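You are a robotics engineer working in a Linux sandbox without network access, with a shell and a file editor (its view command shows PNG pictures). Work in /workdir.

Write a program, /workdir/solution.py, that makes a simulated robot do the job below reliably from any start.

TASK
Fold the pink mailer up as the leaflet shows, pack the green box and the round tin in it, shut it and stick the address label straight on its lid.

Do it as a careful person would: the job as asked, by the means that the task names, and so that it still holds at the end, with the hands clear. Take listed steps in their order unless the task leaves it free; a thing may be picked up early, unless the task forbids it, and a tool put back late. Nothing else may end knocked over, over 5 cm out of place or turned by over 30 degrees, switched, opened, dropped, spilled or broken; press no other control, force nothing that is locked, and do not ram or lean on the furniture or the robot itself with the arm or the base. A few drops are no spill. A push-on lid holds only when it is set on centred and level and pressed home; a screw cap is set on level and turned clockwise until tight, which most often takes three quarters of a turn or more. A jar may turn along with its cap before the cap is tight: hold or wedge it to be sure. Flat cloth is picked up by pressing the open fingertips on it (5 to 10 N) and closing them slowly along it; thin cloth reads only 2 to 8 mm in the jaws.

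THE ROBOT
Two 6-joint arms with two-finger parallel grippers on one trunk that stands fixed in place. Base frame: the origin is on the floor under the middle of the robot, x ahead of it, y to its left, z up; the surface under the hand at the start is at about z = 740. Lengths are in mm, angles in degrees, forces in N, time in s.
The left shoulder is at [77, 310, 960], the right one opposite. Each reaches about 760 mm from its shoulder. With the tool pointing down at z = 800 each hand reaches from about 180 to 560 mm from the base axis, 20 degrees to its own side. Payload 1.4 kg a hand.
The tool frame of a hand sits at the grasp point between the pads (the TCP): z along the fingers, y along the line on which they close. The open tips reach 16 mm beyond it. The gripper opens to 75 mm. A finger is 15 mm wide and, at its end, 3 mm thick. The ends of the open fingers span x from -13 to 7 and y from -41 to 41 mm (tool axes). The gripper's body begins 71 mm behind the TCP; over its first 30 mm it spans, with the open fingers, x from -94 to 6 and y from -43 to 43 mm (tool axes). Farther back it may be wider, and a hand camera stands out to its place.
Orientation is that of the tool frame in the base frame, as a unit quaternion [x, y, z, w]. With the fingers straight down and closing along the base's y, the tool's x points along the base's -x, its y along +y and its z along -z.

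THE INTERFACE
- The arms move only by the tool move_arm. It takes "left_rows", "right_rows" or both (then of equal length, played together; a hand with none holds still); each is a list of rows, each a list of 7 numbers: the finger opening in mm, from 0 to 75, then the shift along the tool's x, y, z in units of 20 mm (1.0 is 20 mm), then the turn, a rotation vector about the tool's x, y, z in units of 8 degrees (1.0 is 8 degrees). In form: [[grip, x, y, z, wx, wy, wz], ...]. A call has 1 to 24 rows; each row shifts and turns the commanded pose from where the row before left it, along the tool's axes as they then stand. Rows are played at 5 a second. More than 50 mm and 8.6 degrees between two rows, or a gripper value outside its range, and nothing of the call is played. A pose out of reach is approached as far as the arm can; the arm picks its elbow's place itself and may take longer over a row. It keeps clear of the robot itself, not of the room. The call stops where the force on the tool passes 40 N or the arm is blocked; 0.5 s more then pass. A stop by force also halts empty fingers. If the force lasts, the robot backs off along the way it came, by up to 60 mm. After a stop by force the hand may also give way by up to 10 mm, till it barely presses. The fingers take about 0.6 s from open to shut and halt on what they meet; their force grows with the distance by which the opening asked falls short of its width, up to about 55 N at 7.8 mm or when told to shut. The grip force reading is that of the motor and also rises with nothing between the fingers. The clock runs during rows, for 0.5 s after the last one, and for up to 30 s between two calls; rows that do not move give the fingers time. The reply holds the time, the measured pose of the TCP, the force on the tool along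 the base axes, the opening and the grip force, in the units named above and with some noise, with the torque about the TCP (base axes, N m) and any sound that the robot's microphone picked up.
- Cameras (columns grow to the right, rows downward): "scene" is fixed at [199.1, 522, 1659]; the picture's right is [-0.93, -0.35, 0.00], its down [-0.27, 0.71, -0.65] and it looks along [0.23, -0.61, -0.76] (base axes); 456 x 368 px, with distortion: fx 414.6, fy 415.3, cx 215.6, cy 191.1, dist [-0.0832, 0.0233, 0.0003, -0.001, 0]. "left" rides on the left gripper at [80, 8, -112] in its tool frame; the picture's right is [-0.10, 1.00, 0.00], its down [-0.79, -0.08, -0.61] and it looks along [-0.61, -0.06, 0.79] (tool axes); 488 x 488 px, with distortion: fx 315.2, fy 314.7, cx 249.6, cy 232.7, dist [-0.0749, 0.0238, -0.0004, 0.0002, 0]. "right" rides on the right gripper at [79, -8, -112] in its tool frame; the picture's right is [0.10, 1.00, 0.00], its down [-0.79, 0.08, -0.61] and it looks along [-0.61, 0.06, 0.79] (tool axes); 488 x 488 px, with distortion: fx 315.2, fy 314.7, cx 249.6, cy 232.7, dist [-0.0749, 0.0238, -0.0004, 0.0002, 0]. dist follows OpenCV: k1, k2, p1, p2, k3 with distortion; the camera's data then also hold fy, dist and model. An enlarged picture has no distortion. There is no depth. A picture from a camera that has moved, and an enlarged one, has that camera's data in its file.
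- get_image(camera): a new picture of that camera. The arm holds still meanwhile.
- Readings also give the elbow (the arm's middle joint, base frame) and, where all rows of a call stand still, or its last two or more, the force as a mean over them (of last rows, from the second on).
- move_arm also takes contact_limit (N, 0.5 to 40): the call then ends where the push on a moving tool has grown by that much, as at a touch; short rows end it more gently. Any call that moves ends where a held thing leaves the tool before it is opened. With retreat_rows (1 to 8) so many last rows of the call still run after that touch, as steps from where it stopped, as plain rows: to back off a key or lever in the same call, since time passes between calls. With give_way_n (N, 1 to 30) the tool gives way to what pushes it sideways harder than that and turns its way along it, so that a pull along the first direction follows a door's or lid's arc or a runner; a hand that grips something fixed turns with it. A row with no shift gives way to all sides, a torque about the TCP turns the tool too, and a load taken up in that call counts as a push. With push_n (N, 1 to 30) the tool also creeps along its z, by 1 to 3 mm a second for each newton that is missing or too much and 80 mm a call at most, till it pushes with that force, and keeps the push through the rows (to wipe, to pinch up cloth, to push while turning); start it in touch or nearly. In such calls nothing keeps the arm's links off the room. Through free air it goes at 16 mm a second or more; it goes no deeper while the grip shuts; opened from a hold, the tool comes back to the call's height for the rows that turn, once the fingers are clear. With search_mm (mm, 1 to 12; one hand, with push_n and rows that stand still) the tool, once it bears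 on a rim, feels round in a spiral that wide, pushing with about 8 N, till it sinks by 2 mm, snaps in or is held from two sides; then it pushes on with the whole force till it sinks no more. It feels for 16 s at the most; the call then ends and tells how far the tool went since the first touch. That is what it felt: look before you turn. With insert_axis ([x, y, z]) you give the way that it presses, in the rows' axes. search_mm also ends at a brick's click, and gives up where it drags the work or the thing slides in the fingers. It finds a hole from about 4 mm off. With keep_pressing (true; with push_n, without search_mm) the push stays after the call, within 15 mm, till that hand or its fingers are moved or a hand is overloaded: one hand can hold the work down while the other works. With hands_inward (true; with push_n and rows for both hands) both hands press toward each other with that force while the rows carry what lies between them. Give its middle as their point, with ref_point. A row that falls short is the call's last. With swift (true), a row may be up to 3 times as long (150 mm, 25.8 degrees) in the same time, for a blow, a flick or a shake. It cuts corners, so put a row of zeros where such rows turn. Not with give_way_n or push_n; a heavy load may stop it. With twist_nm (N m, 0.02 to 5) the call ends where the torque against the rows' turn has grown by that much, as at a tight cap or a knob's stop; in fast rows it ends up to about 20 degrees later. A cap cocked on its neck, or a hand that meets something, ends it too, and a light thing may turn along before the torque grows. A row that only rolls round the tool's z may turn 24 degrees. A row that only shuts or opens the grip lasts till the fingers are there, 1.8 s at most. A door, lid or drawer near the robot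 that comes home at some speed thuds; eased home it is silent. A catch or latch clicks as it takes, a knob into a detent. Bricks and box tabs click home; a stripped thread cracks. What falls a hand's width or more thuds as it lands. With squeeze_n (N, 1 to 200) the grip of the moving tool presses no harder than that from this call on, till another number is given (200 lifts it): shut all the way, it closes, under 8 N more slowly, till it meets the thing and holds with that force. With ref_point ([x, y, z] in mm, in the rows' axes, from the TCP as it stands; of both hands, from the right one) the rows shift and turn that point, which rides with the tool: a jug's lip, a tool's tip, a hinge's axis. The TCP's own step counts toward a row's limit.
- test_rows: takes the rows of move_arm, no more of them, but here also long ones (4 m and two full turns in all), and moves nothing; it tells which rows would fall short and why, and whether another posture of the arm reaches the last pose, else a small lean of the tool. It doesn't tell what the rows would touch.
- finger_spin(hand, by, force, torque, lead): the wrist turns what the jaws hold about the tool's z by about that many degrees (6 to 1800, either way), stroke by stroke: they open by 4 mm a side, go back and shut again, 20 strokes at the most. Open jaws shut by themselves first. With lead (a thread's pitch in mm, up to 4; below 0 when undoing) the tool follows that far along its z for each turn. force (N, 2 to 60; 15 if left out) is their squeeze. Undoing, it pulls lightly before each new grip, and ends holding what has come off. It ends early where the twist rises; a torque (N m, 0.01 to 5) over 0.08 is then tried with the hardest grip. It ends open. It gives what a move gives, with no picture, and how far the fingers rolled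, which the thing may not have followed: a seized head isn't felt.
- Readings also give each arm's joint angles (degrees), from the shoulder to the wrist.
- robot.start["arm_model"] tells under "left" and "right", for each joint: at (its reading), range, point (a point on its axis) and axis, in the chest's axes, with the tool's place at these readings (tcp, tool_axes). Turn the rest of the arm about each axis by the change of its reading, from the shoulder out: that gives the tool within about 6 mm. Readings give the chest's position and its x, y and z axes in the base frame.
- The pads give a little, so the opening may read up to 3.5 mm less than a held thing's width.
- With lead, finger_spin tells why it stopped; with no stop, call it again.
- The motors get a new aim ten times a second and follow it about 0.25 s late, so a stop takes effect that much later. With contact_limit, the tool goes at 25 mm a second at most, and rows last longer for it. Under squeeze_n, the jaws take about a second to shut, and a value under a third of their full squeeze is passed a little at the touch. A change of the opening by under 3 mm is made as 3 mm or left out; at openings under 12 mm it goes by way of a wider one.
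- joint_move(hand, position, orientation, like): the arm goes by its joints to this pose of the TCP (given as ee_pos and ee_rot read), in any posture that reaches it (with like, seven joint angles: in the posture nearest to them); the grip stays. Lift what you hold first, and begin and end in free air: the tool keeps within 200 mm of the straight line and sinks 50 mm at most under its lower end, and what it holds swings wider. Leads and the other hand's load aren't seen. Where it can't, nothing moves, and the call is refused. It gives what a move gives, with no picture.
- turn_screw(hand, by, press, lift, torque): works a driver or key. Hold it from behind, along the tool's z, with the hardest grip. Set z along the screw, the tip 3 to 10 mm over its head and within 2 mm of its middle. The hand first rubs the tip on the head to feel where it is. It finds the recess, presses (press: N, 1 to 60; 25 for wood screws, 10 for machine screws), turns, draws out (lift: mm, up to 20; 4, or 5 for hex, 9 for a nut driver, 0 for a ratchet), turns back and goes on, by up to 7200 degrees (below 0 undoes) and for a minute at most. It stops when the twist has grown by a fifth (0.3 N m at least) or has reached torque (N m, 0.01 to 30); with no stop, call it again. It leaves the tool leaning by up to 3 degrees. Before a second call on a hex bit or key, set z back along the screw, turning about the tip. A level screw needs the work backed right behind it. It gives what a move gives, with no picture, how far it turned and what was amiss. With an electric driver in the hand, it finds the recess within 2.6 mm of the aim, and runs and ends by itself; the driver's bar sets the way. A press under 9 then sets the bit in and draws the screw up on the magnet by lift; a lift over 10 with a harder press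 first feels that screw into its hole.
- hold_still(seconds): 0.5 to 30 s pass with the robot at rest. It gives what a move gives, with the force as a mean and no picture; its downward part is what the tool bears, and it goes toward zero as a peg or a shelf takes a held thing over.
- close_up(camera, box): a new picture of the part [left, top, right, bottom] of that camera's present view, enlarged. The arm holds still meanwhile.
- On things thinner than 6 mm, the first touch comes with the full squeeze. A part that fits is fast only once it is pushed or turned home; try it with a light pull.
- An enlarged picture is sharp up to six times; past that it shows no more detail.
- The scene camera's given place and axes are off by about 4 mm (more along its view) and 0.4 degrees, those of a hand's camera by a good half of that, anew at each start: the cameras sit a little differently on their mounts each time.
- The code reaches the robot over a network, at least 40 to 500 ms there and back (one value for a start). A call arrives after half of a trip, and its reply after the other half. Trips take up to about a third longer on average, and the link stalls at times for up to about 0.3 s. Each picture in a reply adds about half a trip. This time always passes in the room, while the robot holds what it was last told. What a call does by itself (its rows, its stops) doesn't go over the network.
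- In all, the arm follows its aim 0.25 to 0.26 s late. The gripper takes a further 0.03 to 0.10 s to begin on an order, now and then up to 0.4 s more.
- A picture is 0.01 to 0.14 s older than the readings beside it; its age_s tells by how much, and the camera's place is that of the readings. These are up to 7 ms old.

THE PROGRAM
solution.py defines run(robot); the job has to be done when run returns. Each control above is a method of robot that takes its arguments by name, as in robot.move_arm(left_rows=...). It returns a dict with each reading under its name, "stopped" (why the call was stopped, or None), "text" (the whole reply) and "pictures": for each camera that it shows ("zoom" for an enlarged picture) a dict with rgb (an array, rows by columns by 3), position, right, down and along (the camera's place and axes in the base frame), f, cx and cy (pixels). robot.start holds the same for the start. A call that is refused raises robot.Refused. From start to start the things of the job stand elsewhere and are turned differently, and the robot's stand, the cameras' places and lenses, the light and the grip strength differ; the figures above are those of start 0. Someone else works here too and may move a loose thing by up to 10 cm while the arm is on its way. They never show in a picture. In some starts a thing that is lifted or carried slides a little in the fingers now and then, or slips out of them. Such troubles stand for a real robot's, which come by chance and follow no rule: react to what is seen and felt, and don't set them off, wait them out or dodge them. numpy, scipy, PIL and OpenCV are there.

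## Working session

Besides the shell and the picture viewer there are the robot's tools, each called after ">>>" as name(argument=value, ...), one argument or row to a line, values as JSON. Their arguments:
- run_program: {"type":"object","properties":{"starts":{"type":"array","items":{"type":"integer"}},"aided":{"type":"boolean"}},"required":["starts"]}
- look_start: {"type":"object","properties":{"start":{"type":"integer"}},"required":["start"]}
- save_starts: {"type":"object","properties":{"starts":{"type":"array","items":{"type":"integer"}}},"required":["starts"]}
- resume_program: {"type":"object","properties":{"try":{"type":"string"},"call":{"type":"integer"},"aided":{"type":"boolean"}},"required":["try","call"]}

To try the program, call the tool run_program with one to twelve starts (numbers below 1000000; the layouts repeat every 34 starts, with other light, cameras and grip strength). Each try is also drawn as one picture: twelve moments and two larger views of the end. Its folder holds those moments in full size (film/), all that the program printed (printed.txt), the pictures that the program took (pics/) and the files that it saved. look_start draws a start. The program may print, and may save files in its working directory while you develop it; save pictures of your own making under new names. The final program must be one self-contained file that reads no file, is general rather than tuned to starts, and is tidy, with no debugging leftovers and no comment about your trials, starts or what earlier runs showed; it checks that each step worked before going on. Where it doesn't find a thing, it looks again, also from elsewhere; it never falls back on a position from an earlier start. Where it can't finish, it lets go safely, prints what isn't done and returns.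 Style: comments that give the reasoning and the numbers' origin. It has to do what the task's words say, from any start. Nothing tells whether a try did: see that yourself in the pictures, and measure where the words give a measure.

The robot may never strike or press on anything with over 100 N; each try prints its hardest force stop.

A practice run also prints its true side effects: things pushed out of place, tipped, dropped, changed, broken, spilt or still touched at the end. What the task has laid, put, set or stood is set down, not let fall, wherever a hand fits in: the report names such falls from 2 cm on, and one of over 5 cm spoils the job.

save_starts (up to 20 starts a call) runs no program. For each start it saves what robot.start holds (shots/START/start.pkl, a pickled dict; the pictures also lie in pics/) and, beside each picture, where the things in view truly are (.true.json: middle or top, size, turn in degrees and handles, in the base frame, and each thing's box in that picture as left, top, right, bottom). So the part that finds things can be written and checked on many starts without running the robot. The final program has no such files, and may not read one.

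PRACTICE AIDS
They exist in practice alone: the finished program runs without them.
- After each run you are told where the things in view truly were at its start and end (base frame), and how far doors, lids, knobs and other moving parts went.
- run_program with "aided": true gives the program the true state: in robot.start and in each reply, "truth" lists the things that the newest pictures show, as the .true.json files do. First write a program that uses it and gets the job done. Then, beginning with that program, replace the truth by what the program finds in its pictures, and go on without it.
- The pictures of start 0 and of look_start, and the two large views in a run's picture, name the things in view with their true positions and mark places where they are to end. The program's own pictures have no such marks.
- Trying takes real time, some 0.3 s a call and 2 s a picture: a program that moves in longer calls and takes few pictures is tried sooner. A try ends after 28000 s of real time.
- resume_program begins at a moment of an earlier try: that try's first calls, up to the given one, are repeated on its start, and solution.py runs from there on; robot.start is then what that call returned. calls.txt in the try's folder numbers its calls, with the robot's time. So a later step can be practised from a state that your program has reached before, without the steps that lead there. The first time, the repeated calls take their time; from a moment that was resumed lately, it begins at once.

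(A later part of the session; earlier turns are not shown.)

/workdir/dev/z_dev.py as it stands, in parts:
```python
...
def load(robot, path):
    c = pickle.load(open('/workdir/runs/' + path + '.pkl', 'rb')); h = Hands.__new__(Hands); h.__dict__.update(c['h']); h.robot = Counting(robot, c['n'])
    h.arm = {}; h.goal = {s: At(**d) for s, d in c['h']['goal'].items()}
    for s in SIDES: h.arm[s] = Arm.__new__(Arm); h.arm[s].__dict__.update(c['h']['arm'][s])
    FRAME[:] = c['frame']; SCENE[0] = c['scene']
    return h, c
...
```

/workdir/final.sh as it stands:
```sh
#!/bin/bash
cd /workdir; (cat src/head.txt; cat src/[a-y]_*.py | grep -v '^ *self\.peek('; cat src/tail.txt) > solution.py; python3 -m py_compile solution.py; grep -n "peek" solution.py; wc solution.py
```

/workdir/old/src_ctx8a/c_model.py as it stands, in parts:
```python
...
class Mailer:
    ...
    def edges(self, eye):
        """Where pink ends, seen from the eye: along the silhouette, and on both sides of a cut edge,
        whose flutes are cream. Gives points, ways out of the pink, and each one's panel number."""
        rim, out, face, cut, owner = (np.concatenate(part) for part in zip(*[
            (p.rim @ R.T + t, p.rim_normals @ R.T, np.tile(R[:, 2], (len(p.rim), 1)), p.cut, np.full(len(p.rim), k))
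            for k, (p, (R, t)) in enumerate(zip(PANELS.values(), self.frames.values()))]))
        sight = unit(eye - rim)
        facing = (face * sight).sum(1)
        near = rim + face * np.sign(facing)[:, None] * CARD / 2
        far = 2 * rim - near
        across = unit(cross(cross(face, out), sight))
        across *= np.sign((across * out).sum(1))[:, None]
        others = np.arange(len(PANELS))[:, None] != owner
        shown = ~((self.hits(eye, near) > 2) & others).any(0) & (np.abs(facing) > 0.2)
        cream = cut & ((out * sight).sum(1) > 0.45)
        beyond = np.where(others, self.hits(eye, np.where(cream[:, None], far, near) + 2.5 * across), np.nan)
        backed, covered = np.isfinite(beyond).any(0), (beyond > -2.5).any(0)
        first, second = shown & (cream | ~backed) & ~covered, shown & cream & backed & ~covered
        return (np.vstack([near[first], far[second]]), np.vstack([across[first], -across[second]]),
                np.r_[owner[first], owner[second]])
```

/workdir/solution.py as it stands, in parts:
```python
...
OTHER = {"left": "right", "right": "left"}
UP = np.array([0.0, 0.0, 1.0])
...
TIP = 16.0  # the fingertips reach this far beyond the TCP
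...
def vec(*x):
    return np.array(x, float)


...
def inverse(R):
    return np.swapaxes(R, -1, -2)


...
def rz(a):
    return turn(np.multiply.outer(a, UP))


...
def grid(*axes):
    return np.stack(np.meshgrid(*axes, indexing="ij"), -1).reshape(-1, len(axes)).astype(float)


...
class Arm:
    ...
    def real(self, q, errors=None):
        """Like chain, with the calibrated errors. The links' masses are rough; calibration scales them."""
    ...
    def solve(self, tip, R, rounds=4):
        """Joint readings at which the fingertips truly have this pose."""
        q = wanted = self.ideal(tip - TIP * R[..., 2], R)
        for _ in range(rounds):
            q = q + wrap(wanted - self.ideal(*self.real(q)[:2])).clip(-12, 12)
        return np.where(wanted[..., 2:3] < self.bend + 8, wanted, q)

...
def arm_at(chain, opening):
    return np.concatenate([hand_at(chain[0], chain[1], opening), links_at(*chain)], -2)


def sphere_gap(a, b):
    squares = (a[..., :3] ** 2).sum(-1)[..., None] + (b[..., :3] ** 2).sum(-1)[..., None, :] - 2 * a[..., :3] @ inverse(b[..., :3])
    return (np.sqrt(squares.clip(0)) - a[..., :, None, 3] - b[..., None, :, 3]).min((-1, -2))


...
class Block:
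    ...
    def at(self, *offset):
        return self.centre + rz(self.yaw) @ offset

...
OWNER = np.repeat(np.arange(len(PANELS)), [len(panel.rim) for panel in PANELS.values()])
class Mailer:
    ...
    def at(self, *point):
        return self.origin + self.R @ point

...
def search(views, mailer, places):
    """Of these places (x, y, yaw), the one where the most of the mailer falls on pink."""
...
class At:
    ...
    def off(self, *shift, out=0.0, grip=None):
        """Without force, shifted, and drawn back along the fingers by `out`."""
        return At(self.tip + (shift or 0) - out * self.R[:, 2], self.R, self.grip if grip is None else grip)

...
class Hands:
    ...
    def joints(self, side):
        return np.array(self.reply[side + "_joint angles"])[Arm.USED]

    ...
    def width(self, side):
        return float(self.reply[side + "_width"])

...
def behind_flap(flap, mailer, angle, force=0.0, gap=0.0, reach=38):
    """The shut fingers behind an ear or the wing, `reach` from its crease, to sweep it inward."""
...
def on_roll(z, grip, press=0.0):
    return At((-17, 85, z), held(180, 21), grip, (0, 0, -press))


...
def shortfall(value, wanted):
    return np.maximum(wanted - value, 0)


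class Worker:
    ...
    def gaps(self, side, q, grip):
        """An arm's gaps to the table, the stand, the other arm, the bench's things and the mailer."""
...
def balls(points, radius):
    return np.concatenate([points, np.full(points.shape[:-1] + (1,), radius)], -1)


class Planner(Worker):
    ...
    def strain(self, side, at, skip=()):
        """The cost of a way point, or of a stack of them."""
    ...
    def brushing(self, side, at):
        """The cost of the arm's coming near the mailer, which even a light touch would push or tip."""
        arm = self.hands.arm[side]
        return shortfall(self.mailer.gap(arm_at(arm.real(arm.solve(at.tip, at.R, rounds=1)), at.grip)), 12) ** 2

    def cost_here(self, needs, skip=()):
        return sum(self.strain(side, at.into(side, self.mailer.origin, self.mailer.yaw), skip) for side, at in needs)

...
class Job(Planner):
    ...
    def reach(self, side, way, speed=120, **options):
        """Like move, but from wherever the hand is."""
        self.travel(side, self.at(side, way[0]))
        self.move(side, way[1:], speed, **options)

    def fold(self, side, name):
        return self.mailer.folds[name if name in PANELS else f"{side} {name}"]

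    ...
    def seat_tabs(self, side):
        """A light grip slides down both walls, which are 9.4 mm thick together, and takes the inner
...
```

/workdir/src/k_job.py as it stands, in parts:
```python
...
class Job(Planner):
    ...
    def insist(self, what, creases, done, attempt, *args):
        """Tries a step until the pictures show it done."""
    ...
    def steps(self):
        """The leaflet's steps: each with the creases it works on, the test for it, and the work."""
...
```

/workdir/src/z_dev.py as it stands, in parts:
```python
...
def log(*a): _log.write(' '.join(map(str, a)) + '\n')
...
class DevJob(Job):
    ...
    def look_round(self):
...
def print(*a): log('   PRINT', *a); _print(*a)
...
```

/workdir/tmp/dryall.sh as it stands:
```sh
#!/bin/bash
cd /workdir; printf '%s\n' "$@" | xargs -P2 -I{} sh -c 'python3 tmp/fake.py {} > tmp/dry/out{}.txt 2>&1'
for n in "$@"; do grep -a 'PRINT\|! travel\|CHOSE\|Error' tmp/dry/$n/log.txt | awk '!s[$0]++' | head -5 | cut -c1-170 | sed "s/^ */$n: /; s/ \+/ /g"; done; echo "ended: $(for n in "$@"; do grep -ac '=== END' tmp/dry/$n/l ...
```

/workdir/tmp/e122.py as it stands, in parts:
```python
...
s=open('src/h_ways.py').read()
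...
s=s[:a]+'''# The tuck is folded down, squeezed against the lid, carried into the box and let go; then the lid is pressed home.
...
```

```bash
cd /workdir && cp -r src old/src_pre_reflow && cp solution.py tmp/before_reflow.py && cat > tmp/reflow.py <<'EOF'
import re,glob
LIM=130
def cands(line):
    st=[];q=None;out=[]
    for i,c in enumerate(line):
        if q:
            if c==q:q=None
            continue
        if c in '"\'':q=c;continue
        if c=='#':break
        if c in '([{':st.append(i)
        elif c in ')]}':
            if st: st.pop()
        elif c==' ' and st:
            rest=line[i+1:]
            if rest.startswith('for '):pr=0
            elif line[i-1]==',' and not re.search(r'for [\w, ]*$',line[:i]):pr=1
            elif re.match(r'(if|and|or) ',rest):pr=1
            elif re.match(r'[+] ',rest):pr=2
            else:continue
            out.append((len(st),pr,i,st[-1]+1))
    return out
for f in sorted(glob.glob('src/[a-y]_*.py')):
    L=open(f).read().split('\n');new=[]
    for n,line in enumerate(L):
        if len(line)>LIM:
            ok=[(d*10+pr*3+abs(i-90)/25,i,ind) for d,pr,i,ind in cands(line) if i<=LIM and ind+len(line)-i-1<=LIM and i-ind>12]
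            if ok:
                _,i,ind=min(ok);new+=[line[:i],' '*ind+line[i+1:]];print(f,n+1);print(new[-2]);print(new[-1]);continue
            print('MANUAL',f,n+1,line)
        new.append(line)
    open(f,'w').write('\n'.join(new))
EOF
python3 tmp/reflow.py
```

```text
MANUAL src/b_shape.py 50     squares = (a[..., :3] ** 2).sum(-1)[..., None] + (b[..., :3] ** 2).sum(-1)[..., None, :] - 2 * a[..., :3] @ inverse(b[..., :3])
src/c_model.py 71
RIM, RIM_NORMALS, CUT = (np.concatenate([getattr(panel, kind) for panel in PANELS.values()])
                         for kind in ("rim", "rim_normals", "cut"))
src/c_model.py 144
        return np.vstack([near[first], far[second]]), np.vstack([across[first], -across[second]]), np.r_[OWNER[first],
                                                                                                         OWNER[second]]
src/d_see.py 73
            pixels = np.argwhere((mask > cv2.erode(mask, cv2.getStructuringElement(cv2.MORPH_CROSS,
                                                                                   (3, 3)))) & ~self.dark)[:, ::-1]
src/d_see.py 206
            kept = state.folded({name: guess.folds[name]
                                 for name in PANELS if not any(name in PANELS[k].line for k in state.confirmed)})
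src/e_hands.py 134
            stop, short = re.search(r"stopped in row (\d+).*",
                                    text), re.search(r"out of reach.*?row (\d+).*short by ([\d.]+).*", text)
src/f_calibrate.py 8
    weights = np.array([np.linalg.cholesky(np.linalg.inv(blank.doubt + np.diag([0.16] * 3 + [0.01] * 3))).T
                        for _, blank in sights])
src/h_ways.py 104
    return [beyond.off(0, 0, z)
            for z in ((15, 5) if flap == "wing" else (65, 22))] + [behind_flap(flap, mailer, angle - 8, gap=11)]
src/h_ways.py 109
    return At((50 + 108 * cosd(lid) / sind(lid) - 49 * sind(wing) + back, 77 + 39 * cosd(wing), 108),
              held(90, 25), 0, (force, 0, 0))
MANUAL src/h_ways.py 139     (45, 20, 44, (2, -2)), (36, 8, 44, (1, -2)), (26, 0, 37, (0, -1.5)), (14, 0, 32, (0, 0)), (14, 0, 20, (0, 0)), (15, 0, 10, (0, 0)))]
src/h_ways.py 177
CARRY_TUCK = [over_ridge(lid, tuck, lean, 34, 250, 200, 1, 32)
              for lid, tuck, lean in ((48, 118, 16), (60, 118, 28), (71, 116, 36))]
src/i_worker.py 42
                    if not hands.goal[side].push.any() and not hands.short and self.gaps(side, hands.joints(side)[None],
                                                                                         [hands.width(side)]).min() > 3:
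src/j_planner.py 94
            for gap, now in ((self.bench.gap(moved, [name]), self.bench.gap(body, [name])),
                             (self.mailer.gap(moved), self.mailer.gap(body))):
src/j_planner.py 102
            total = cost + (self.strain("left", way, [name])
                            + self.brushing("left", way)).max(0) + self.brushing("left", at.off(0, 0, 40))
src/j_planner.py 110
        bearings, pitches = ((block.yaw + vec(0, 180), [0, 10, 20, 30])
                             if name == "green box" else (np.arange(60, 271, 15), [20]))
src/j_planner.py 113
        cost = 0.2 * ways[:, 1] + sum(self.strain("left", each, [name]) + self.brushing("left", each)
                                      for each in (at, at.but(tip=at.tip + 70 * UP)))
src/k_job.py 55
    work = [UNDER_FLAP.off(0, 38, 4), UNDER_FLAP, on_side(28, 70, 0, 4), on_side(90, 0, 0, -3, 21),
            ROLL_UP[1], ROLL_UP[-1], ROLL_IN[3], on_roll(21, 0, 12)]
src/k_job.py 135
        return recognise(views, self.mailer, 6 if hanging else 0.5,
                         {name: gains[name] for name in PANELS if name in gains.keys() - fixed})
src/k_job.py 232
        targets = [(vec(x, SIGN[side] * y, TABLE), 170)
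                   for x, y in ((470, 260), (600, 200), (330, 300), (560, 380), (450, 100), (380, 450))]
src/k_job.py 273
            cost, side, place = min([(cost + self.cost_here(first[side] if first else [], skip) + 20 * (favourite == OTHER[side]),
                                      side, place)
src/k_job.py 285
            self.slide(min((name for name in LOOSE if name in self.bench.blocks),
                           key=lambda name: self.bench.blocks[name].gap(room)), room)
src/k_job.py 377
        angle = next((angle for angle in (70, 78)
                      if self.cost_here([(side, on_lid(angle - 6, 0, angle)), (side, at_ease(angle))]) < 35), 85)
src/k_job.py 473
        self.move(side, [behind_flap(flap, self.mailer, angle, np.interp(angle - start, [0, 30, 135], [0.5, 0.8 * force, force]))
                         for angle in angles], 60)
src/k_job.py 515
            self.move(side, [under_side(outer, 121, 24, 46, 44, 1.5) for outer in (20, 32, 44)]
                      + [under_side(45, WALL, -4, 45, 40, 1.5)], 80)
src/k_job.py 524
        self.move(side, [on_side(38, 30, 0, 3), on_side(28, 70, 0, 4), on_side(50, 40, 0, -1),
                         on_side(70, 20, 0, -2, 21), on_side(90, 0, 0, -3, 21)], 70)
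src/k_job.py 525
        self.move(side, [on_side(70, 15, 0), on_side(50, 28, 0), on_side(50, 28, 30), on_side(50, 28, 30).off(out=75)],
                  squeeze_n=200)
src/k_job.py 562
            latched, leaving = self.hands.width(side) < 12 and self.seat_tabs(side), [on_roll(21, 26),
                                                                                      on_roll(90, 26).off(-6, 0, 0)]
src/k_job.py 628
        self.load["left"] = balls((np.outer([-0.5, 0, 0.5], rz(block.yaw)[:, 0]) * (block.size[0] - block.size[1])
                                   + 5 * UP) @ grip.R + TIP * UP, 24)
src/k_job.py 717
        lean = min((60, 52, 45, 40),
                   key=lambda lean: self.strain("right", at_feeder(-22, 2, 30, lean), ("label", "feeder")) - lean / 2)
src/k_job.py 731
            return self.strain("left", at) + shortfall(sphere_gap(arm_at(arm.real(arm.solve(at.tip, at.R)), at.grip), other),
                                                       35) ** 2 / 4
src/k_job.py 759
        self.move("left", [on_top(u + du, v + dv, z, press, 40) for dv, du in dabs
                           for z, press in ((7, 0), (0, 0), (0, 4), (0, 4), (0, 0), (7, 0))], 80)
MANUAL src/k_job.py 820         yield "raising the front wall", ["front"], lambda: fold("left", "front") > (83.5 if self.tried < 2 else 78), self.raise_front
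MANUAL src/k_job.py 826             yield f"bending the {side} flap", wall, lambda: fold(side, "outer") > 24 and fold(side, "top") + fold(side, "inner") > 12, self.bend_side, side
```

```bash
cd /workdir && cat > tmp/e123.py <<'EOF'
import glob,re
def rep(key,old,new):
    f=glob.glob(f'src/{key}_*.py')[0]; s=open(f).read()
    pat=r'\s+'.join(map(re.escape,old.split()))
    m=list(re.finditer(pat,s)); assert len(m)==1,(key,old,len(m))
    open(f,'w').write(s[:m[0].start()]+new+s[m[0].end():])
rep('b','''squares = (a[..., :3] ** 2).sum(-1)[..., None] + (b[..., :3] ** 2).sum(-1)[..., None, :] - 2 * a[..., :3] @ inverse(b[..., :3])''',
'''squares = ((a[..., :3] ** 2).sum(-1)[..., None] + (b[..., :3] ** 2).sum(-1)[..., None, :]
               - 2 * a[..., :3] @ inverse(b[..., :3]))''')
rep('c','''return np.vstack([near[first], far[second]]), np.vstack([across[first], -across[second]]), np.r_[OWNER[first], OWNER[second]]''',
'''return (np.vstack([near[first], far[second]]), np.vstack([across[first], -across[second]]),
                np.r_[OWNER[first], OWNER[second]])''')
rep('d','''pixels = np.argwhere((mask > cv2.erode(mask, cv2.getStructuringElement(cv2.MORPH_CROSS, (3, 3)))) & ~self.dark)[:, ::-1]''',
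'''inner = cv2.erode(mask, cv2.getStructuringElement(cv2.MORPH_CROSS, (3, 3)))
            pixels = np.argwhere((mask > inner) & ~self.dark)[:, ::-1]''')
rep('e','''stop, short = re.search(r"stopped in row (\\d+).*", text), re.search(r"out of reach.*?row (\\d+).*short by ([\\d.]+).*", text)''',
'''stop = re.search(r"stopped in row (\\d+).*", text)
            short = re.search(r"out of reach.*?row (\\d+).*short by ([\\d.]+).*", text)''')
rep('h','''return [beyond.off(0, 0, z) for z in ((15, 5) if flap == "wing" else (65, 22))] + [behind_flap(flap, mailer, angle - 8, gap=11)]''',
'''heights = (15, 5) if flap == "wing" else (65, 22)
    return [beyond.off(0, 0, z) for z in heights] + [behind_flap(flap, mailer, angle - 8, gap=11)]''')
rep('h','''(26, 0, 37, (0, -1.5)), (14, 0, 32, (0, 0)),''','''(26, 0, 37, (0, -1.5)),
    (14, 0, 32, (0, 0)),''')
rep('i','''if not hands.goal[side].push.any() and not hands.short and self.gaps(side, hands.joints(side)[None], [hands.width(side)]).min() > 3:''',
'''free = not hands.goal[side].push.any() and not hands.short
                    if free and self.gaps(side, hands.joints(side)[None], [hands.width(side)]).min() > 3:''')
rep('j','''total = cost + (self.strain("left", way, [name]) + self.brushing("left", way)).max(0) + self.brushing("left", at.off(0, 0, 40))''',
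'''worst = (self.strain("left", way, [name]) + self.brushing("left", way)).max(0)
            total = cost + worst + self.brushing("left", at.off(0, 0, 40))''')
rep('j','''bearings, pitches = ((block.yaw + vec(0, 180), [0, 10, 20, 30]) if name == "green box" else (np.arange(60, 271, 15), [20]))
        ways = grid(bearings, pitches)''',
'''ways = grid(block.yaw + vec(0, 180), [0, 10, 20, 30]) if name == "green box" else grid(np.arange(60, 271, 15), [20])''')
rep('k','''cost, side, place = min([(cost + self.cost_here(first[side] if first else [], skip) + 20 * (favourite == OTHER[side]), side, place)
                                     for side, place, cost in plans])''',
'''cost, side, place = min(
                (cost + self.cost_here(first[side] if first else [], skip) + 20 * (favourite == OTHER[side]), side, place)
                for side, place, cost in plans)''')
rep('k','''latched, leaving = self.hands.width(side) < 12 and self.seat_tabs(side), [on_roll(21, 26), on_roll(90, 26).off(-6, 0, 0)]''',
'''latched = self.hands.width(side) < 12 and self.seat_tabs(side)
            leaving = [on_roll(21, 26), on_roll(90, 26).off(-6, 0, 0)]''')
rep('k','''self.load["left"] = balls((np.outer([-0.5, 0, 0.5], rz(block.yaw)[:, 0]) * (block.size[0] - block.size[1]) + 5 * UP) @ grip.R + TIP * UP, 24)''',
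'''spine = np.outer([-0.5, 0, 0.5], rz(block.yaw)[:, 0]) * (block.size[0] - block.size[1]) + 5 * UP
        self.load["left"] = balls(spine @ grip.R + TIP * UP, 24)''')
rep('k','''return self.strain("left", at) + shortfall(sphere_gap(arm_at(arm.real(arm.solve(at.tip, at.R)), at.grip), other), 35) ** 2 / 4''',
'''gap = sphere_gap(arm_at(arm.real(arm.solve(at.tip, at.R)), at.grip), other)
            return self.strain("left", at) + shortfall(gap, 35) ** 2 / 4''')
rep('k','''yield "raising the front wall", ["front"], lambda: fold("left", "front") > (83.5 if self.tried < 2 else 78), self.raise_front''',
'''yield ("raising the front wall", ["front"],
               lambda: fold("left", "front") > (83.5 if self.tried < 2 else 78), self.raise_front)''')
rep('k','''yield f"bending the {side} flap", wall, lambda: fold(side, "outer") > 24 and fold(side, "top") + fold(side, "inner") > 12, self.bend_side, side''',
'''yield (f"bending the {side} flap", wall,
                   lambda: fold(side, "outer") > 24 and fold(side, "top") + fold(side, "inner") > 12, self.bend_side, side)''')
EOF
python3 tmp/e123.py && ./final.sh && awk 'length>130' solution.py | wc -l && python3 - <<'EOF'
import ast,difflib
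a=ast.unparse(ast.parse(open('/workdir/tmp/before_reflow.py').read())).split('\n')
b=ast.unparse(ast.parse(open('/workdir/solution.py').read())).split('\n')
print('\n'.join(l for l in difflib.unified_diff(a,b,lineterm='',n=0) if not l.startswith('@@')))
EOF
grep -n "log(\|peek\|truth\|open(" solution.py; sed -n 66,80p src/d_see.py
```

```text
  2314  16003 124139 solution.py
0
--- 
+++ 
-            pixels = np.argwhere((mask > cv2.erode(mask, cv2.getStructuringElement(cv2.MORPH_CROSS, (3, 3)))) & ~self.dark)[:, ::-1]
+            inner = cv2.erode(mask, cv2.getStructuringElement(cv2.MORPH_CROSS, (3, 3)))
+            pixels = np.argwhere((mask > inner) & ~self.dark)[:, ::-1]
-            stop, short = (re.search('stopped in row (\\d+).*', text), re.search('out of reach.*?row (\\d+).*short by ([\\d.]+).*', text))
+            stop = re.search('stopped in row (\\d+).*', text)
+            short = re.search('out of reach.*?row (\\d+).*short by ([\\d.]+).*', text)
-    return [beyond.off(0, 0, z) for z in ((15, 5) if flap == 'wing' else (65, 22))] + [behind_flap(flap, mailer, angle - 8, gap=11)]
+    heights = (15, 5) if flap == 'wing' else (65, 22)
+    return [beyond.off(0, 0, z) for z in heights] + [behind_flap(flap, mailer, angle - 8, gap=11)]
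-                    if not hands.goal[side].push.any() and (not hands.short) and (self.gaps(side, hands.joints(side)[None], [hands.width(side)]).min() > 3):
+                    free = not hands.goal[side].push.any() and (not hands.short)
+                    if free and self.gaps(side, hands.joints(side)[None], [hands.width(side)]).min() > 3:
-            total = cost + (self.strain('left', way, [name]) + self.brushing('left', way)).max(0) + self.brushing('left', at.off(0, 0, 40))
+            worst = (self.strain('left', way, [name]) + self.brushing('left', way)).max(0)
+            total = cost + worst + self.brushing('left', at.off(0, 0, 40))
-        bearings, pitches = (block.yaw + vec(0, 180), [0, 10, 20, 30]) if name == 'green box' else (np.arange(60, 271, 15), [20])
-        ways = grid(bearings, pitches)
+        ways = grid(block.yaw + vec(0, 180), [0, 10, 20, 30]) if name == 'green box' else grid(np.arange(60, 271, 15), [20])
-            cost, side, place = min([(cost + self.cost_here(first[side] if first else [], skip) + 20 * (favourite == OTHER[side]), side, place) for side, place, cost in plans])
+            cost, side, place = min(((cost + self.cost_here(first[side] if first else [], skip) + 20 * (favourite == OTHER[side]), side, place) for side, place, cost in plans))
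-            latched, leaving = (self.hands.width(side) < 12 and self.seat_tabs(side), [on_roll(21, 26), on_roll(90, 26).off(-6, 0, 0)])
+            latched = self.hands.width(side) < 12 and self.seat_tabs(side)
+            leaving = [on_roll(21, 26), on_roll(90, 26).off(-6, 0, 0)]
-        self.load['left'] = balls((np.outer([-0.5, 0, 0.5], rz(block.yaw)[:, 0]) * (block.size[0] - block.size[1]) + 5 * UP) @ grip.R + TIP * UP, 24)
+        spine = np.outer([-0.5, 0, 0.5], rz(block.yaw)[:, 0]) * (block.size[0] - block.size[1]) + 5 * UP
+        self.load['left'] = balls(spine @ grip.R + TIP * UP, 24)
-            return self.strain('left', at) + shortfall(sphere_gap(arm_at(arm.real(arm.solve(at.tip, at.R)), at.grip), other), 35) ** 2 / 4
+            gap = sphere_gap(arm_at(arm.real(arm.solve(at.tip, at.R)), at.grip), other)
+            return self.strain('left', at) + shortfall(gap, 35) ** 2 / 4
866:    c = np.log(cv2.GaussianBlur(view.rgb.astype(np.float32), (0, 0), 0.7) + 1)
        pixels = self.project(points)
        return self.within(pixels) & ~pick(self.dark, pixels) & ~(near & (along > 25) & (along < norm(rays)[:, None] + 5)).any(1)

    def contour(self):
        """The border of the pink, to a part of a pixel: points and ways out of it."""
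        if self.border is None:
            mask = self.pink.astype(np.uint8)
            inner = cv2.erode(mask, cv2.getStructuringElement(cv2.MORPH_CROSS, (3, 3)))
            pixels = np.argwhere((mask > inner) & ~self.dark)[:, ::-1]
            soft = cv2.GaussianBlur(mask.astype(np.float32), (0, 0), 1.3)
            ways = -unit(np.stack([cv2.Sobel(soft, -1, *d)[pixels[:, 1], pixels[:, 0]] for d in ((1, 0), (0, 1))], -1))
            steps = np.arange(-2.5, 3.6, 0.5)
            profile = sample(self.tint, pixels[:, None] + steps[:, None] * ways[:, None])
            fall = profile[:, :-2] - profile[:, 2:]
            weight = np.maximum(fall - 0.5 * fall.max(1, keepdims=True), 1e-6)
```

```bash
cd /workdir && time tmp/dryall.sh 9 19; ./final.sh; ls runs | sed 's/.*_start//' | sort -n | uniq | tail -30 | tr '\n' ' '
```

```text
9: CHOSE 0 right [404. 12. -35.] cost 2580 rim -41
9: CHOSE 0 right [404. 12. -35.] cost 27 rim 10
9: PRINT 96 s, raising the back wall: done, back at 72 degrees, lid at 0 degrees
9: PRINT 153 s, raising the front wall: done, front at 86 degrees
9: PRINT 204 s, folding the left ears in: done, left back ear at 85 degrees, left front ear at 85 degrees
19: CHOSE 0 right [366. 45.5 0. ] cost 1684 6r:body3 rim -40
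19: CHOSE 0 right [366. 45.5 0. ] cost 54 6r:body3 rim 7
19: PRINT 110 s, raising the back wall: done, back at 72 degrees, lid at 0 degrees
19: PRINT 167 s, raising the front wall: done, front at 86 degrees
19: PRINT 214 s, folding the left ears in: done, left back ear at 85 degrees, left front ear at 85 degrees
ended: 2 of 2
  2314  16003 124139 solution.py
352 353 356 358 359 360 361 362 363 364 365 369 370 372 381 385 386 390 409 410 411 413 418 422 425 434 435 436 439 441 
real	0m0.984s
user	0m1.232s
sys	0m0.242s
```

```bash
cd /workdir && tail -5 tmp/dry/out9.txt; ls -la tmp/dry/9/log.txt; grep -n "SHUTTING\|shutting\|solution\|src/" tmp/fake.py src/z_dev.py | head
```

```text
Traceback (most recent call last):
  File "/workdir/tmp/fake.py", line 37, in <module>
    T={t['name']:t for c in('scene','left','right') for t in json.load(open(f'/workdir/shots/{n}/pics/000_{c}.true.json'))['things']}
                                                             ^^^^
NameError: name 'json' is not defined. Did you forget to import 'json'?
-rw-r--r-- 1 agent agent 38954 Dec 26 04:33 tmp/dry/9/log.txt
tmp/fake.py:4:G=runpy.run_path('/workdir/solution.py'); G=G['run'].__globals__; globals().update({k:v for k,v in G.items() if not k.startswith('__') and k!='n'})
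```

```bash
cd /workdir && cat dry.sh mk.sh; head -12 tmp/fake.py; tail -12 tmp/fake.py
```

```text
#!/bin/bash
# usage: dry.sh START : kinematic dry run of solution.py
mkdir -p /workdir/tmp/dry; cd /workdir/tmp/dry; DRY=1 python3 -c "
import pickle,runpy
class R: start=pickle.load(open('/workdir/shots/$1/start.pkl','rb')); Refused=RuntimeError
try: runpy.run_path('/workdir/solution.py')['run'](R())
except Exception as e:
    import traceback; print(traceback.format_exc()[-600:])
"; if [ -z "$2" ]; then grep -A1 TIGHT log.txt | grep -v '^--'; tail -1 log.txt; else cat log.txt; fi
#!/bin/bash
# usage: mk.sh < experiment   : solution.py = src + dev aids + experiment
cd /workdir; cat > tmp/exp.py; cat src/[a-y]_*.py src/z_dev.py tmp/exp.py > solution.py; python3 -m py_compile solution.py
"""kinematic stand-in for the robot, to catch slips before a real run"""
import pickle,sys,os,runpy,numpy as np
os.environ['DRY']='1'; n=int(sys.argv[1]); os.makedirs(f'/workdir/tmp/dry/{n}',exist_ok=True); os.chdir(f'/workdir/tmp/dry/{n}')
G=runpy.run_path('/workdir/solution.py'); G=G['run'].__globals__; globals().update({k:v for k,v in G.items() if not k.startswith('__') and k!='n'})
st=pickle.load(open(f'/workdir/shots/{n}/start.pkl','rb'))
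class R:
    start=st; Refused=RuntimeError
    def __init__(s):
        s.arm={k:Arm(st,k) for k in SIDES}; s.r=dict(st); s.r.update(stopped=None,text='t:'); s.r.pop('pictures')
        for a in s.arm.values(): a.errors=a.errors*0
    def q(s,k): return np.array(s.r[k+'_joint angles'])[Arm.USED]
    def joint_move(s,**k): return dict(s.r)
            for k in('right','down','along'): pic[k]=Q@R0.T@pic[k]
        return dict(s.r,pictures={camera:pic})
        v=View(pic,np.zeros((1,4))); im=np.zeros((v.rgb.shape[0]*2,v.rgb.shape[1]*2,3),'u1')+np.uint8([155,168,184])
        for name,(Q,t) in M.frames.items():
            c=PANELS[name].corners; c=np.vstack([np.linspace(a,b,6) for a,b in zip(c,np.roll(c,-1,0))])+[0,0,1.4]
            cv2.fillPoly(im,[np.round(v.project(c@Q.T+t)*2+.5).astype('i4')],(210,152,156))
        pic['rgb']=cv2.resize(im,None,fx=.5,fy=.5,interpolation=cv2.INTER_AREA)
        return dict(s.r,pictures={camera:pic})
    def close_up(s,camera,box): r=s.get_image(camera); r['pictures']={'zoom':r['pictures'][camera]}; return r
T={t['name']:t for c in('scene','left','right') for t in json.load(open(f'/workdir/shots/{n}/pics/000_{c}.true.json'))['things']}
M=Mailer((*T['pink mailer']['centre'][:2],740),rz(T['pink mailer']['yaw']+90))
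G['M_'][0]=M; st['truth']=list(T.values()); G['run'](R())
```

```bash
cd /workdir && cat tmp/exp.py | tail -15; ls tmp/*.py | tr '\n' ' '; grep -ln "job.steps\|\.steps()" tmp/*.py
```

```text
    for k in LOOSE: j.bench.blocks.pop(k, None)
    for s in SIDES: j.hands.trim[s] = np.zeros(6); j.hands.goal[s] = At(*j.hands.pose(s), j.hands.width(s)); j.hands.halted(s)
    h = j.hands; g = j.at('right', at); h.goal['right'] = g; h.aim['right'] = h.wish['right'] = Track(h.arm['right'], [g]).aims[0]
    p, R = h.pose('right'); log('HAND', j.mailer.R.T @ (p - j.mailer.origin), 'd', j.mailer.R.T @ (p - g.tip))
    j.holds['right'] = 'ridge'
    return j
def run(robot):
    try:
        j = revive_mid(robot, shutting()[1][-1])
        def attempt():
            if not j.tried: raise Failed('test')
            j.shut()
        Job.TRIES = 3
        j.insist("shut", ["lid", "tuck"], lambda: j.fold("right", "back") + j.fold("right", "lid") > 174, attempt)
    except Exception: log(traceback.format_exc())
tmp/before_reflow.py tmp/bend.py tmp/bg.py tmp/bg2.py tmp/bg3.py tmp/brk.py tmp/cal.py tmp/dbg.py tmp/e.py tmp/e1.py tmp/e122.py tmp/e123.py tmp/e2.py tmp/e3.py tmp/e4.py tmp/e5.py tmp/e6.py tmp/e7.py tmp/e85.py tmp/e86.py tmp/e90.py tmp/e91.py tmp/e92.py tmp/e93.py tmp/ev.py tmp/ev2.py tmp/exp.py tmp/fake.py tmp/fit.py tmp/ft.py tmp/fw.py tmp/geo.py tmp/lab1.py tmp/lab2.py tmp/lab3.py tmp/lab4.py tmp/lay.py tmp/ld.py tmp/lib.py tmp/load.py tmp/lv.py tmp/lv2.py tmp/maps.py tmp/mkcal.py tmp/mont.py tmp/mp.py tmp/o1.py tmp/p1.py tmp/pre.py tmp/provoke.py tmp/pt.py tmp/reach.py tmp/rect.py tmp/redo.py tmp/reflow.py tmp/revive.py tmp/sc.py tmp/seat.py tmp/sub.py tmp/t.py tmp/t1.py tmp/t2.py tmp/t_cal.py tmp/t_spot.py tmp/tab.py tmp/tin1.py tmp/tin2.py tmp/tm.py tmp/vs.py tmp/before_reflow.py
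tmp/redo.py
```

```bash
cd /workdir && cat > tmp/all.py <<'EOF'
def run(robot):
    try:
        job = Job(robot)
        job.look_round()
        for what, *step in job.steps():
            job.insist(what, *step)
        log('=== END')
    except Exception: log(traceback.format_exc())
EOF
cat tmp/redo.py | head -30; grep -n "DRY\|def \|M_" src/z_dev.py | head -70
```

```text
"""usage: redo.py run ck [upto] : dry run on from a real checkpoint"""
import sys,glob
src=open('/workdir/tmp/fake.py').read().split("T={t['name']")[0]
d=glob.glob(f'/workdir/runs/{sys.argv[1]}')[0]; k=sys.argv[2]; UPTO=int(sys.argv[3]) if len(sys.argv)>3 else 99; sys.argv[1]=str(int(d.split('start')[1])%34)
exec(src)
import copy
r=R(); c=G['Counting'](r); j,D=G['unpk'](f'{d}/ck{k}.pkl',c); Dev=G['Dev']; Dev.job=j
for a,v in D.items(): setattr(Dev,a,v)
Dev.aided=True; r.arm=copy.deepcopy(j.hands.arm)
for a in r.arm.values(): a.errors=a.errors*0
r.r.update({a:v for a,v in j.hands.reply.items() if a.startswith(('left','right'))}); G['Job'].TRIES=1
try:
    for i,step in enumerate(j.steps()):
        if int(k)<=i<UPTO: Dev.step=step[0]; G['log']('=====',step[0]); j.insist(*step)
except Failed as e: print('FAILED',e)
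7:def log(*a): _log.write(' '.join(map(str, a)) + '\n')
14:def true_place():
17:def gauged(p):
21:def true_folds(): return {k: Dev.truth['pink mailer ' + n]['now'] for k, n in NAMES.items() if 'pink mailer ' + n in Dev.fresh}
22:def fold_line(f): return ' '.join(f'{SHORT[k]}={v:.0f}' for k, v in f.items() if k in SHORT and abs(v) > 0.6)
23:def truth_line():
27:    def __init__(s, robot): s._r = robot; s.start = robot.start; s.Refused = robot.Refused
28:    def __getattr__(s, k):
30:        def g(**kw):
43:def _logged_play(self, tracks, **options):
54:def scene_shot(j, tag='', half=190, centre=None):
59:def slim(view):
63:def begin(robot, cls):
68:DRY = bool(os.environ.get('DRY'))
70:    def persistent_id(s, o):
74:def unpk(path, robot):
76:        def persistent_load(s, k):
80:def thing_truth(name):
85:    def look(self, side, az=145):
86:        if DRY:
87:            self.face(side, self.mailer.at(20, 0, 30), az + SIGN[side] * self.mailer.yaw, 15, distance=400); M_[0] = self.mailer; return
89:    def measure(self, views):
104:    def astray(self, side): return not DRY and super().astray(side)
105:    def seat_tabs(self, side): return super().seat_tabs(side) or DRY
106:    def gone(self, block): return not DRY and super().gone(block)
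107:    def inside(self, name):
108:        if DRY: self.look('left', 100); return name not in self.bench.blocks
110:    def label_on_lid(self):
111:        if DRY: Dev.lab = getattr(Dev, 'lab', 0) + 1; return vec(0, 0, 0) if Dev.lab > 1 else None
113:    def peek(self, tag=''):
114:        if tag == 'held' and not DRY: pickle.dump(dict(view=slim(self.hands.view('right')), pose=self.hands.pose('right'), place=self.mailer.place), open('held.pkl', 'wb')); return
115:        if DRY or not Dev.aided: return
121:    def find(self, name):
122:        if DRY:
125:    def best_place(self, needs, skip=()):
127:    def choose(self, options, first=None, **kw):
131:    def why(self, s, at):
135:    def best_slide(self, name, room):
137:    def best_grip(self, name):
139:    def travel(self, side, goal):
144:    def look_round(self):
145:        if not DRY:
150:        T = Dev.truth; self.mailer = M_[0]
157:            o = unpk(real[-1], None)[0]; self.bench = o.bench; M_[0] = self.mailer = o.mailer.folded({}); log('REAL', real[-1]); return
160:def dev_run(robot, upto=None, cheat=True, extra=False, tries=2):
180:            if not DRY: Pk(open(f'ck{k}.pkl', 'wb')).dump((j, {a: getattr(Dev, a) for a in ('k', 'n', 'gauge', 'truth', 'scene', 't', 'step', 'moved')}))
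181:            if not DRY: r = j.hands.reply; np.save(f'ck{k}.npy', vec(r['t'], *r['left_joint angles'], *r['right_joint angles']))
189:def print(*a): log('   PRINT', *a); _print(*a)
190:M_ = [None]
191:def resumed(robot):
198:def tip_shot(j, side, finger=0, half=60, tag=''):
```

```bash
cd /workdir && sed -n 160,188p src/z_dev.py; echo "def run(robot): dev_run(robot)" | ./mk.sh; time tmp/dryall.sh 9 19; tail -4 tmp/dry/9/log.txt tmp/dry/out9.txt; ./final.sh
```

```text
def dev_run(robot, upto=None, cheat=True, extra=False, tries=2):
    resume = robot.start['t'] > 1; Job.TRIES = tries
    if resume:
        key = lambda r: vec(r['t'], *r['left_joint angles'], *r['right_joint angles'])
        cks = [(norm(np.load(f) - key(robot.start)), -os.path.getmtime(f), f[:-4]) for f in glob.glob('/workdir/runs/*/ck*.npy')]
        d, _, path = min(cks); log('RESUME', path, round(d, 1))
        c = Counting(robot); j, d = unpk(path + '.pkl', c); Dev.job = j
        for k, v in d.items(): setattr(Dev, k, v)
        Dev.n = Dev.moved = d.get('moved', Dev.n - 1); j.mailer = j.mailer.folded({}); vars(j).setdefault("pressed", False)
        for a in ('worked', 'locked'): vars(j).setdefault(a, set())
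        j.tried = 0; j.taken_at = None
        j.hands.short = 0
    else:
        j = begin(robot, DevJob); Dev.k = 0; Dev.step = 'survey'
    Dev.aided = robot.start.get('truth') is not None; j.cheat = cheat and Dev.aided; j.extra = extra
    try:
        if not resume: j.look_round()
        for k, step in enumerate(j.steps()):
            if k < Dev.k: continue
            Dev.k, Dev.step = k, step[0]
            if not DRY: Pk(open(f'ck{k}.pkl', 'wb')).dump((j, {a: getattr(Dev, a) for a in ('k', 'n', 'gauge', 'truth', 'scene', 't', 'step', 'moved')}))
            if not DRY: r = j.hands.reply; np.save(f'ck{k}.npy', vec(r['t'], *r['left_joint angles'], *r['right_joint angles']))
            if k == upto: break
            log(f'#{Dev.n} {Dev.t} ===== ck{k} @{Dev.moved}', step[0]); j.insist(*step)
        log(f'#{Dev.n} {Dev.t} ===== END @{Dev.moved} cpu {time.process_time():.0f}')
    except Failed as e: log('===== FAILED', e); print('FAILED', e)
    except Exception: log(traceback.format_exc()); print(traceback.format_exc()[-300:])
    pickle.dump(LAGS, open('lags.pkl', 'wb'))
_print = print
9: CHOSE 0 right [404. 12. -35.] cost 2580 rim -41
9: CHOSE 0 right [404. 12. -35.] cost 27 rim 10
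9: PRINT 96 s, raising the back wall: done, back at 72 degrees, lid at 0 degrees
9: PRINT 153 s, raising the front wall: done, front at 86 degrees
9: PRINT 204 s, folding the left ears in: done, left back ear at 85 degrees, left front ear at 85 degrees
19: CHOSE 0 right [366. 45.5 0. ] cost 1684 6r:body3 rim -40
19: CHOSE 0 right [366. 45.5 0. ] cost 54 6r:body3 rim 7
19: PRINT 110 s, raising the back wall: done, back at 72 degrees, lid at 0 degrees
19: PRINT 167 s, raising the front wall: done, front at 86 degrees
19: PRINT 214 s, folding the left ears in: done, left back ear at 85 degrees, left front ear at 85 degrees
ended: 2 of 2
  2314  16003 124139 solution.py
real	0m27.302s
user	0m46.776s
sys	0m0.260s
tail: option used in invalid context -- 4
```

```bash
cd /workdir && ls -la tmp/dry/9/log.txt; tail -n 12 tmp/dry/9/log.txt | cut -c1-150; cp solution.py old/solution_122.py; rm -rf old/src_122; cp -r src old/src_122; python3 - <<'EOF'
import os,collections
r=os.listdir('/workdir/runs')
c=collections.Counter(int(d.split('start')[1])%34 for d in r if 'start' in d and int(d.split('start')[1])>=300)
print([(k,c[k]) for k in range(34)])
print(sorted({int(d.split('start')[1]) for d in r if 'start' in d})[-45:])
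EOF
grep -c "log(\|peek" solution.py; tail -n 14 solution.py
```

```text
-rw-r--r-- 1 agent agent 39499 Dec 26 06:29 tmp/dry/9/log.txt
#321 662.8 lay_label L11 at [ 11.8  93.2 150.8] d [-2.2  3.2  2.3] r [ 0.3  0.2 -0. ] F [0.  0.3 0.2] w 26.0 
#322 664.0 lay_label R2 at [-74.2   0.6 105.6] d [0.8 0.6 2.1] r [ 0.4  0.3 -0.2] F [-0.6 -0.   0.3] w 12.0 
#323 666.4 travel/travel R8 at [ -37.  -260.4  157.8] d [-3.1 -1.7 -2.1] r [-0.1  0.5  0.2] F [-0.6 -0.   0.3] 
#324 667.8 travel/travel L3 at [ -4.6 139.7 236.9] d [ 0.1 -0.3  0.6] r [-0.4 -0.3  0.3] F [0.  0.3 0.2] 
   PRINT 668 s, laying the label on: done
#324 667.8 ===== ck15 @324 pressing the label down
#325 669.6 travel/travel L5 at [-1.5  0.2 93.7] d [-1.5  0.2 -4.8] r [ 0.5  0.4 -0.1] F [0.  0.3 0.2] w 40.0 
#331 700.0 press_label L128 at [-13.6 -22.1  71.3] d [ 2.4 -2.1  5.8] r [-0.3 -0.6 -0. ] F [0.  0.3 0.2] w 40.0 
#332 701.4 press_label L3 at [  1.2  -0.2 131.3] d [ 1.2 -0.2  2.8] r [-0.5 -0.1 -0.1] F [0.  0.3 0.2] w 26.0 
#333 703.0 travel/travel L4 at [ -7.2 140.6 234.5] d [-2.5  0.6 -1.7] r [-0.1  0.5 -0.1] F [0.  0.3 0.2] 
   PRINT 703 s, pressing the label down: done
#333 703.0 ===== END @333 cpu 21
[(0, 2), (1, 1), (2, 2), (3, 1), (4, 1), (5, 13), (6, 3), (7, 2), (8, 1), (9, 2), (10, 2), (11, 2), (12, 2), (13, 1), (14, 1), (15, 1), (16, 2), (17, 1), (18, 1), (19, 2), (20, 1), (21, 1), (22, 1), (23, 1), (24, 1), (25, 1), (26, 1), (27, 2), (28, 1), (29, 1), (30, 3), (31, 2), (32, 1), (33, 3)]
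[311, 312, 315, 316, 321, 325, 333, 336, 339, 340, 346, 347, 348, 349, 351, 352, 353, 356, 358, 359, 360, 361, 362, 363, 364, 365, 369, 370, 372, 381, 385, 386, 390, 409, 410, 411, 413, 418, 422, 425, 434, 435, 436, 439, 441]
1
        yield "pressing the label down", [], lambda: self.pressed, self.press_label


def run(robot):
    job, what = Job(robot), "finding the mailer"
    try:
        job.look_round()
        for what, *step in job.steps():
            job.insist(what, *step)
    except Exception as why:  # whatever the reason, the hands must let go
        print(f"Not done: {what} ({why!r}), nor the steps after it.")
        job.release()
    else:
        print(f"The mailer is packed and shut. Its label lies {abs(job.label_on_lid()[2]):.0f} degrees off straight.")
```

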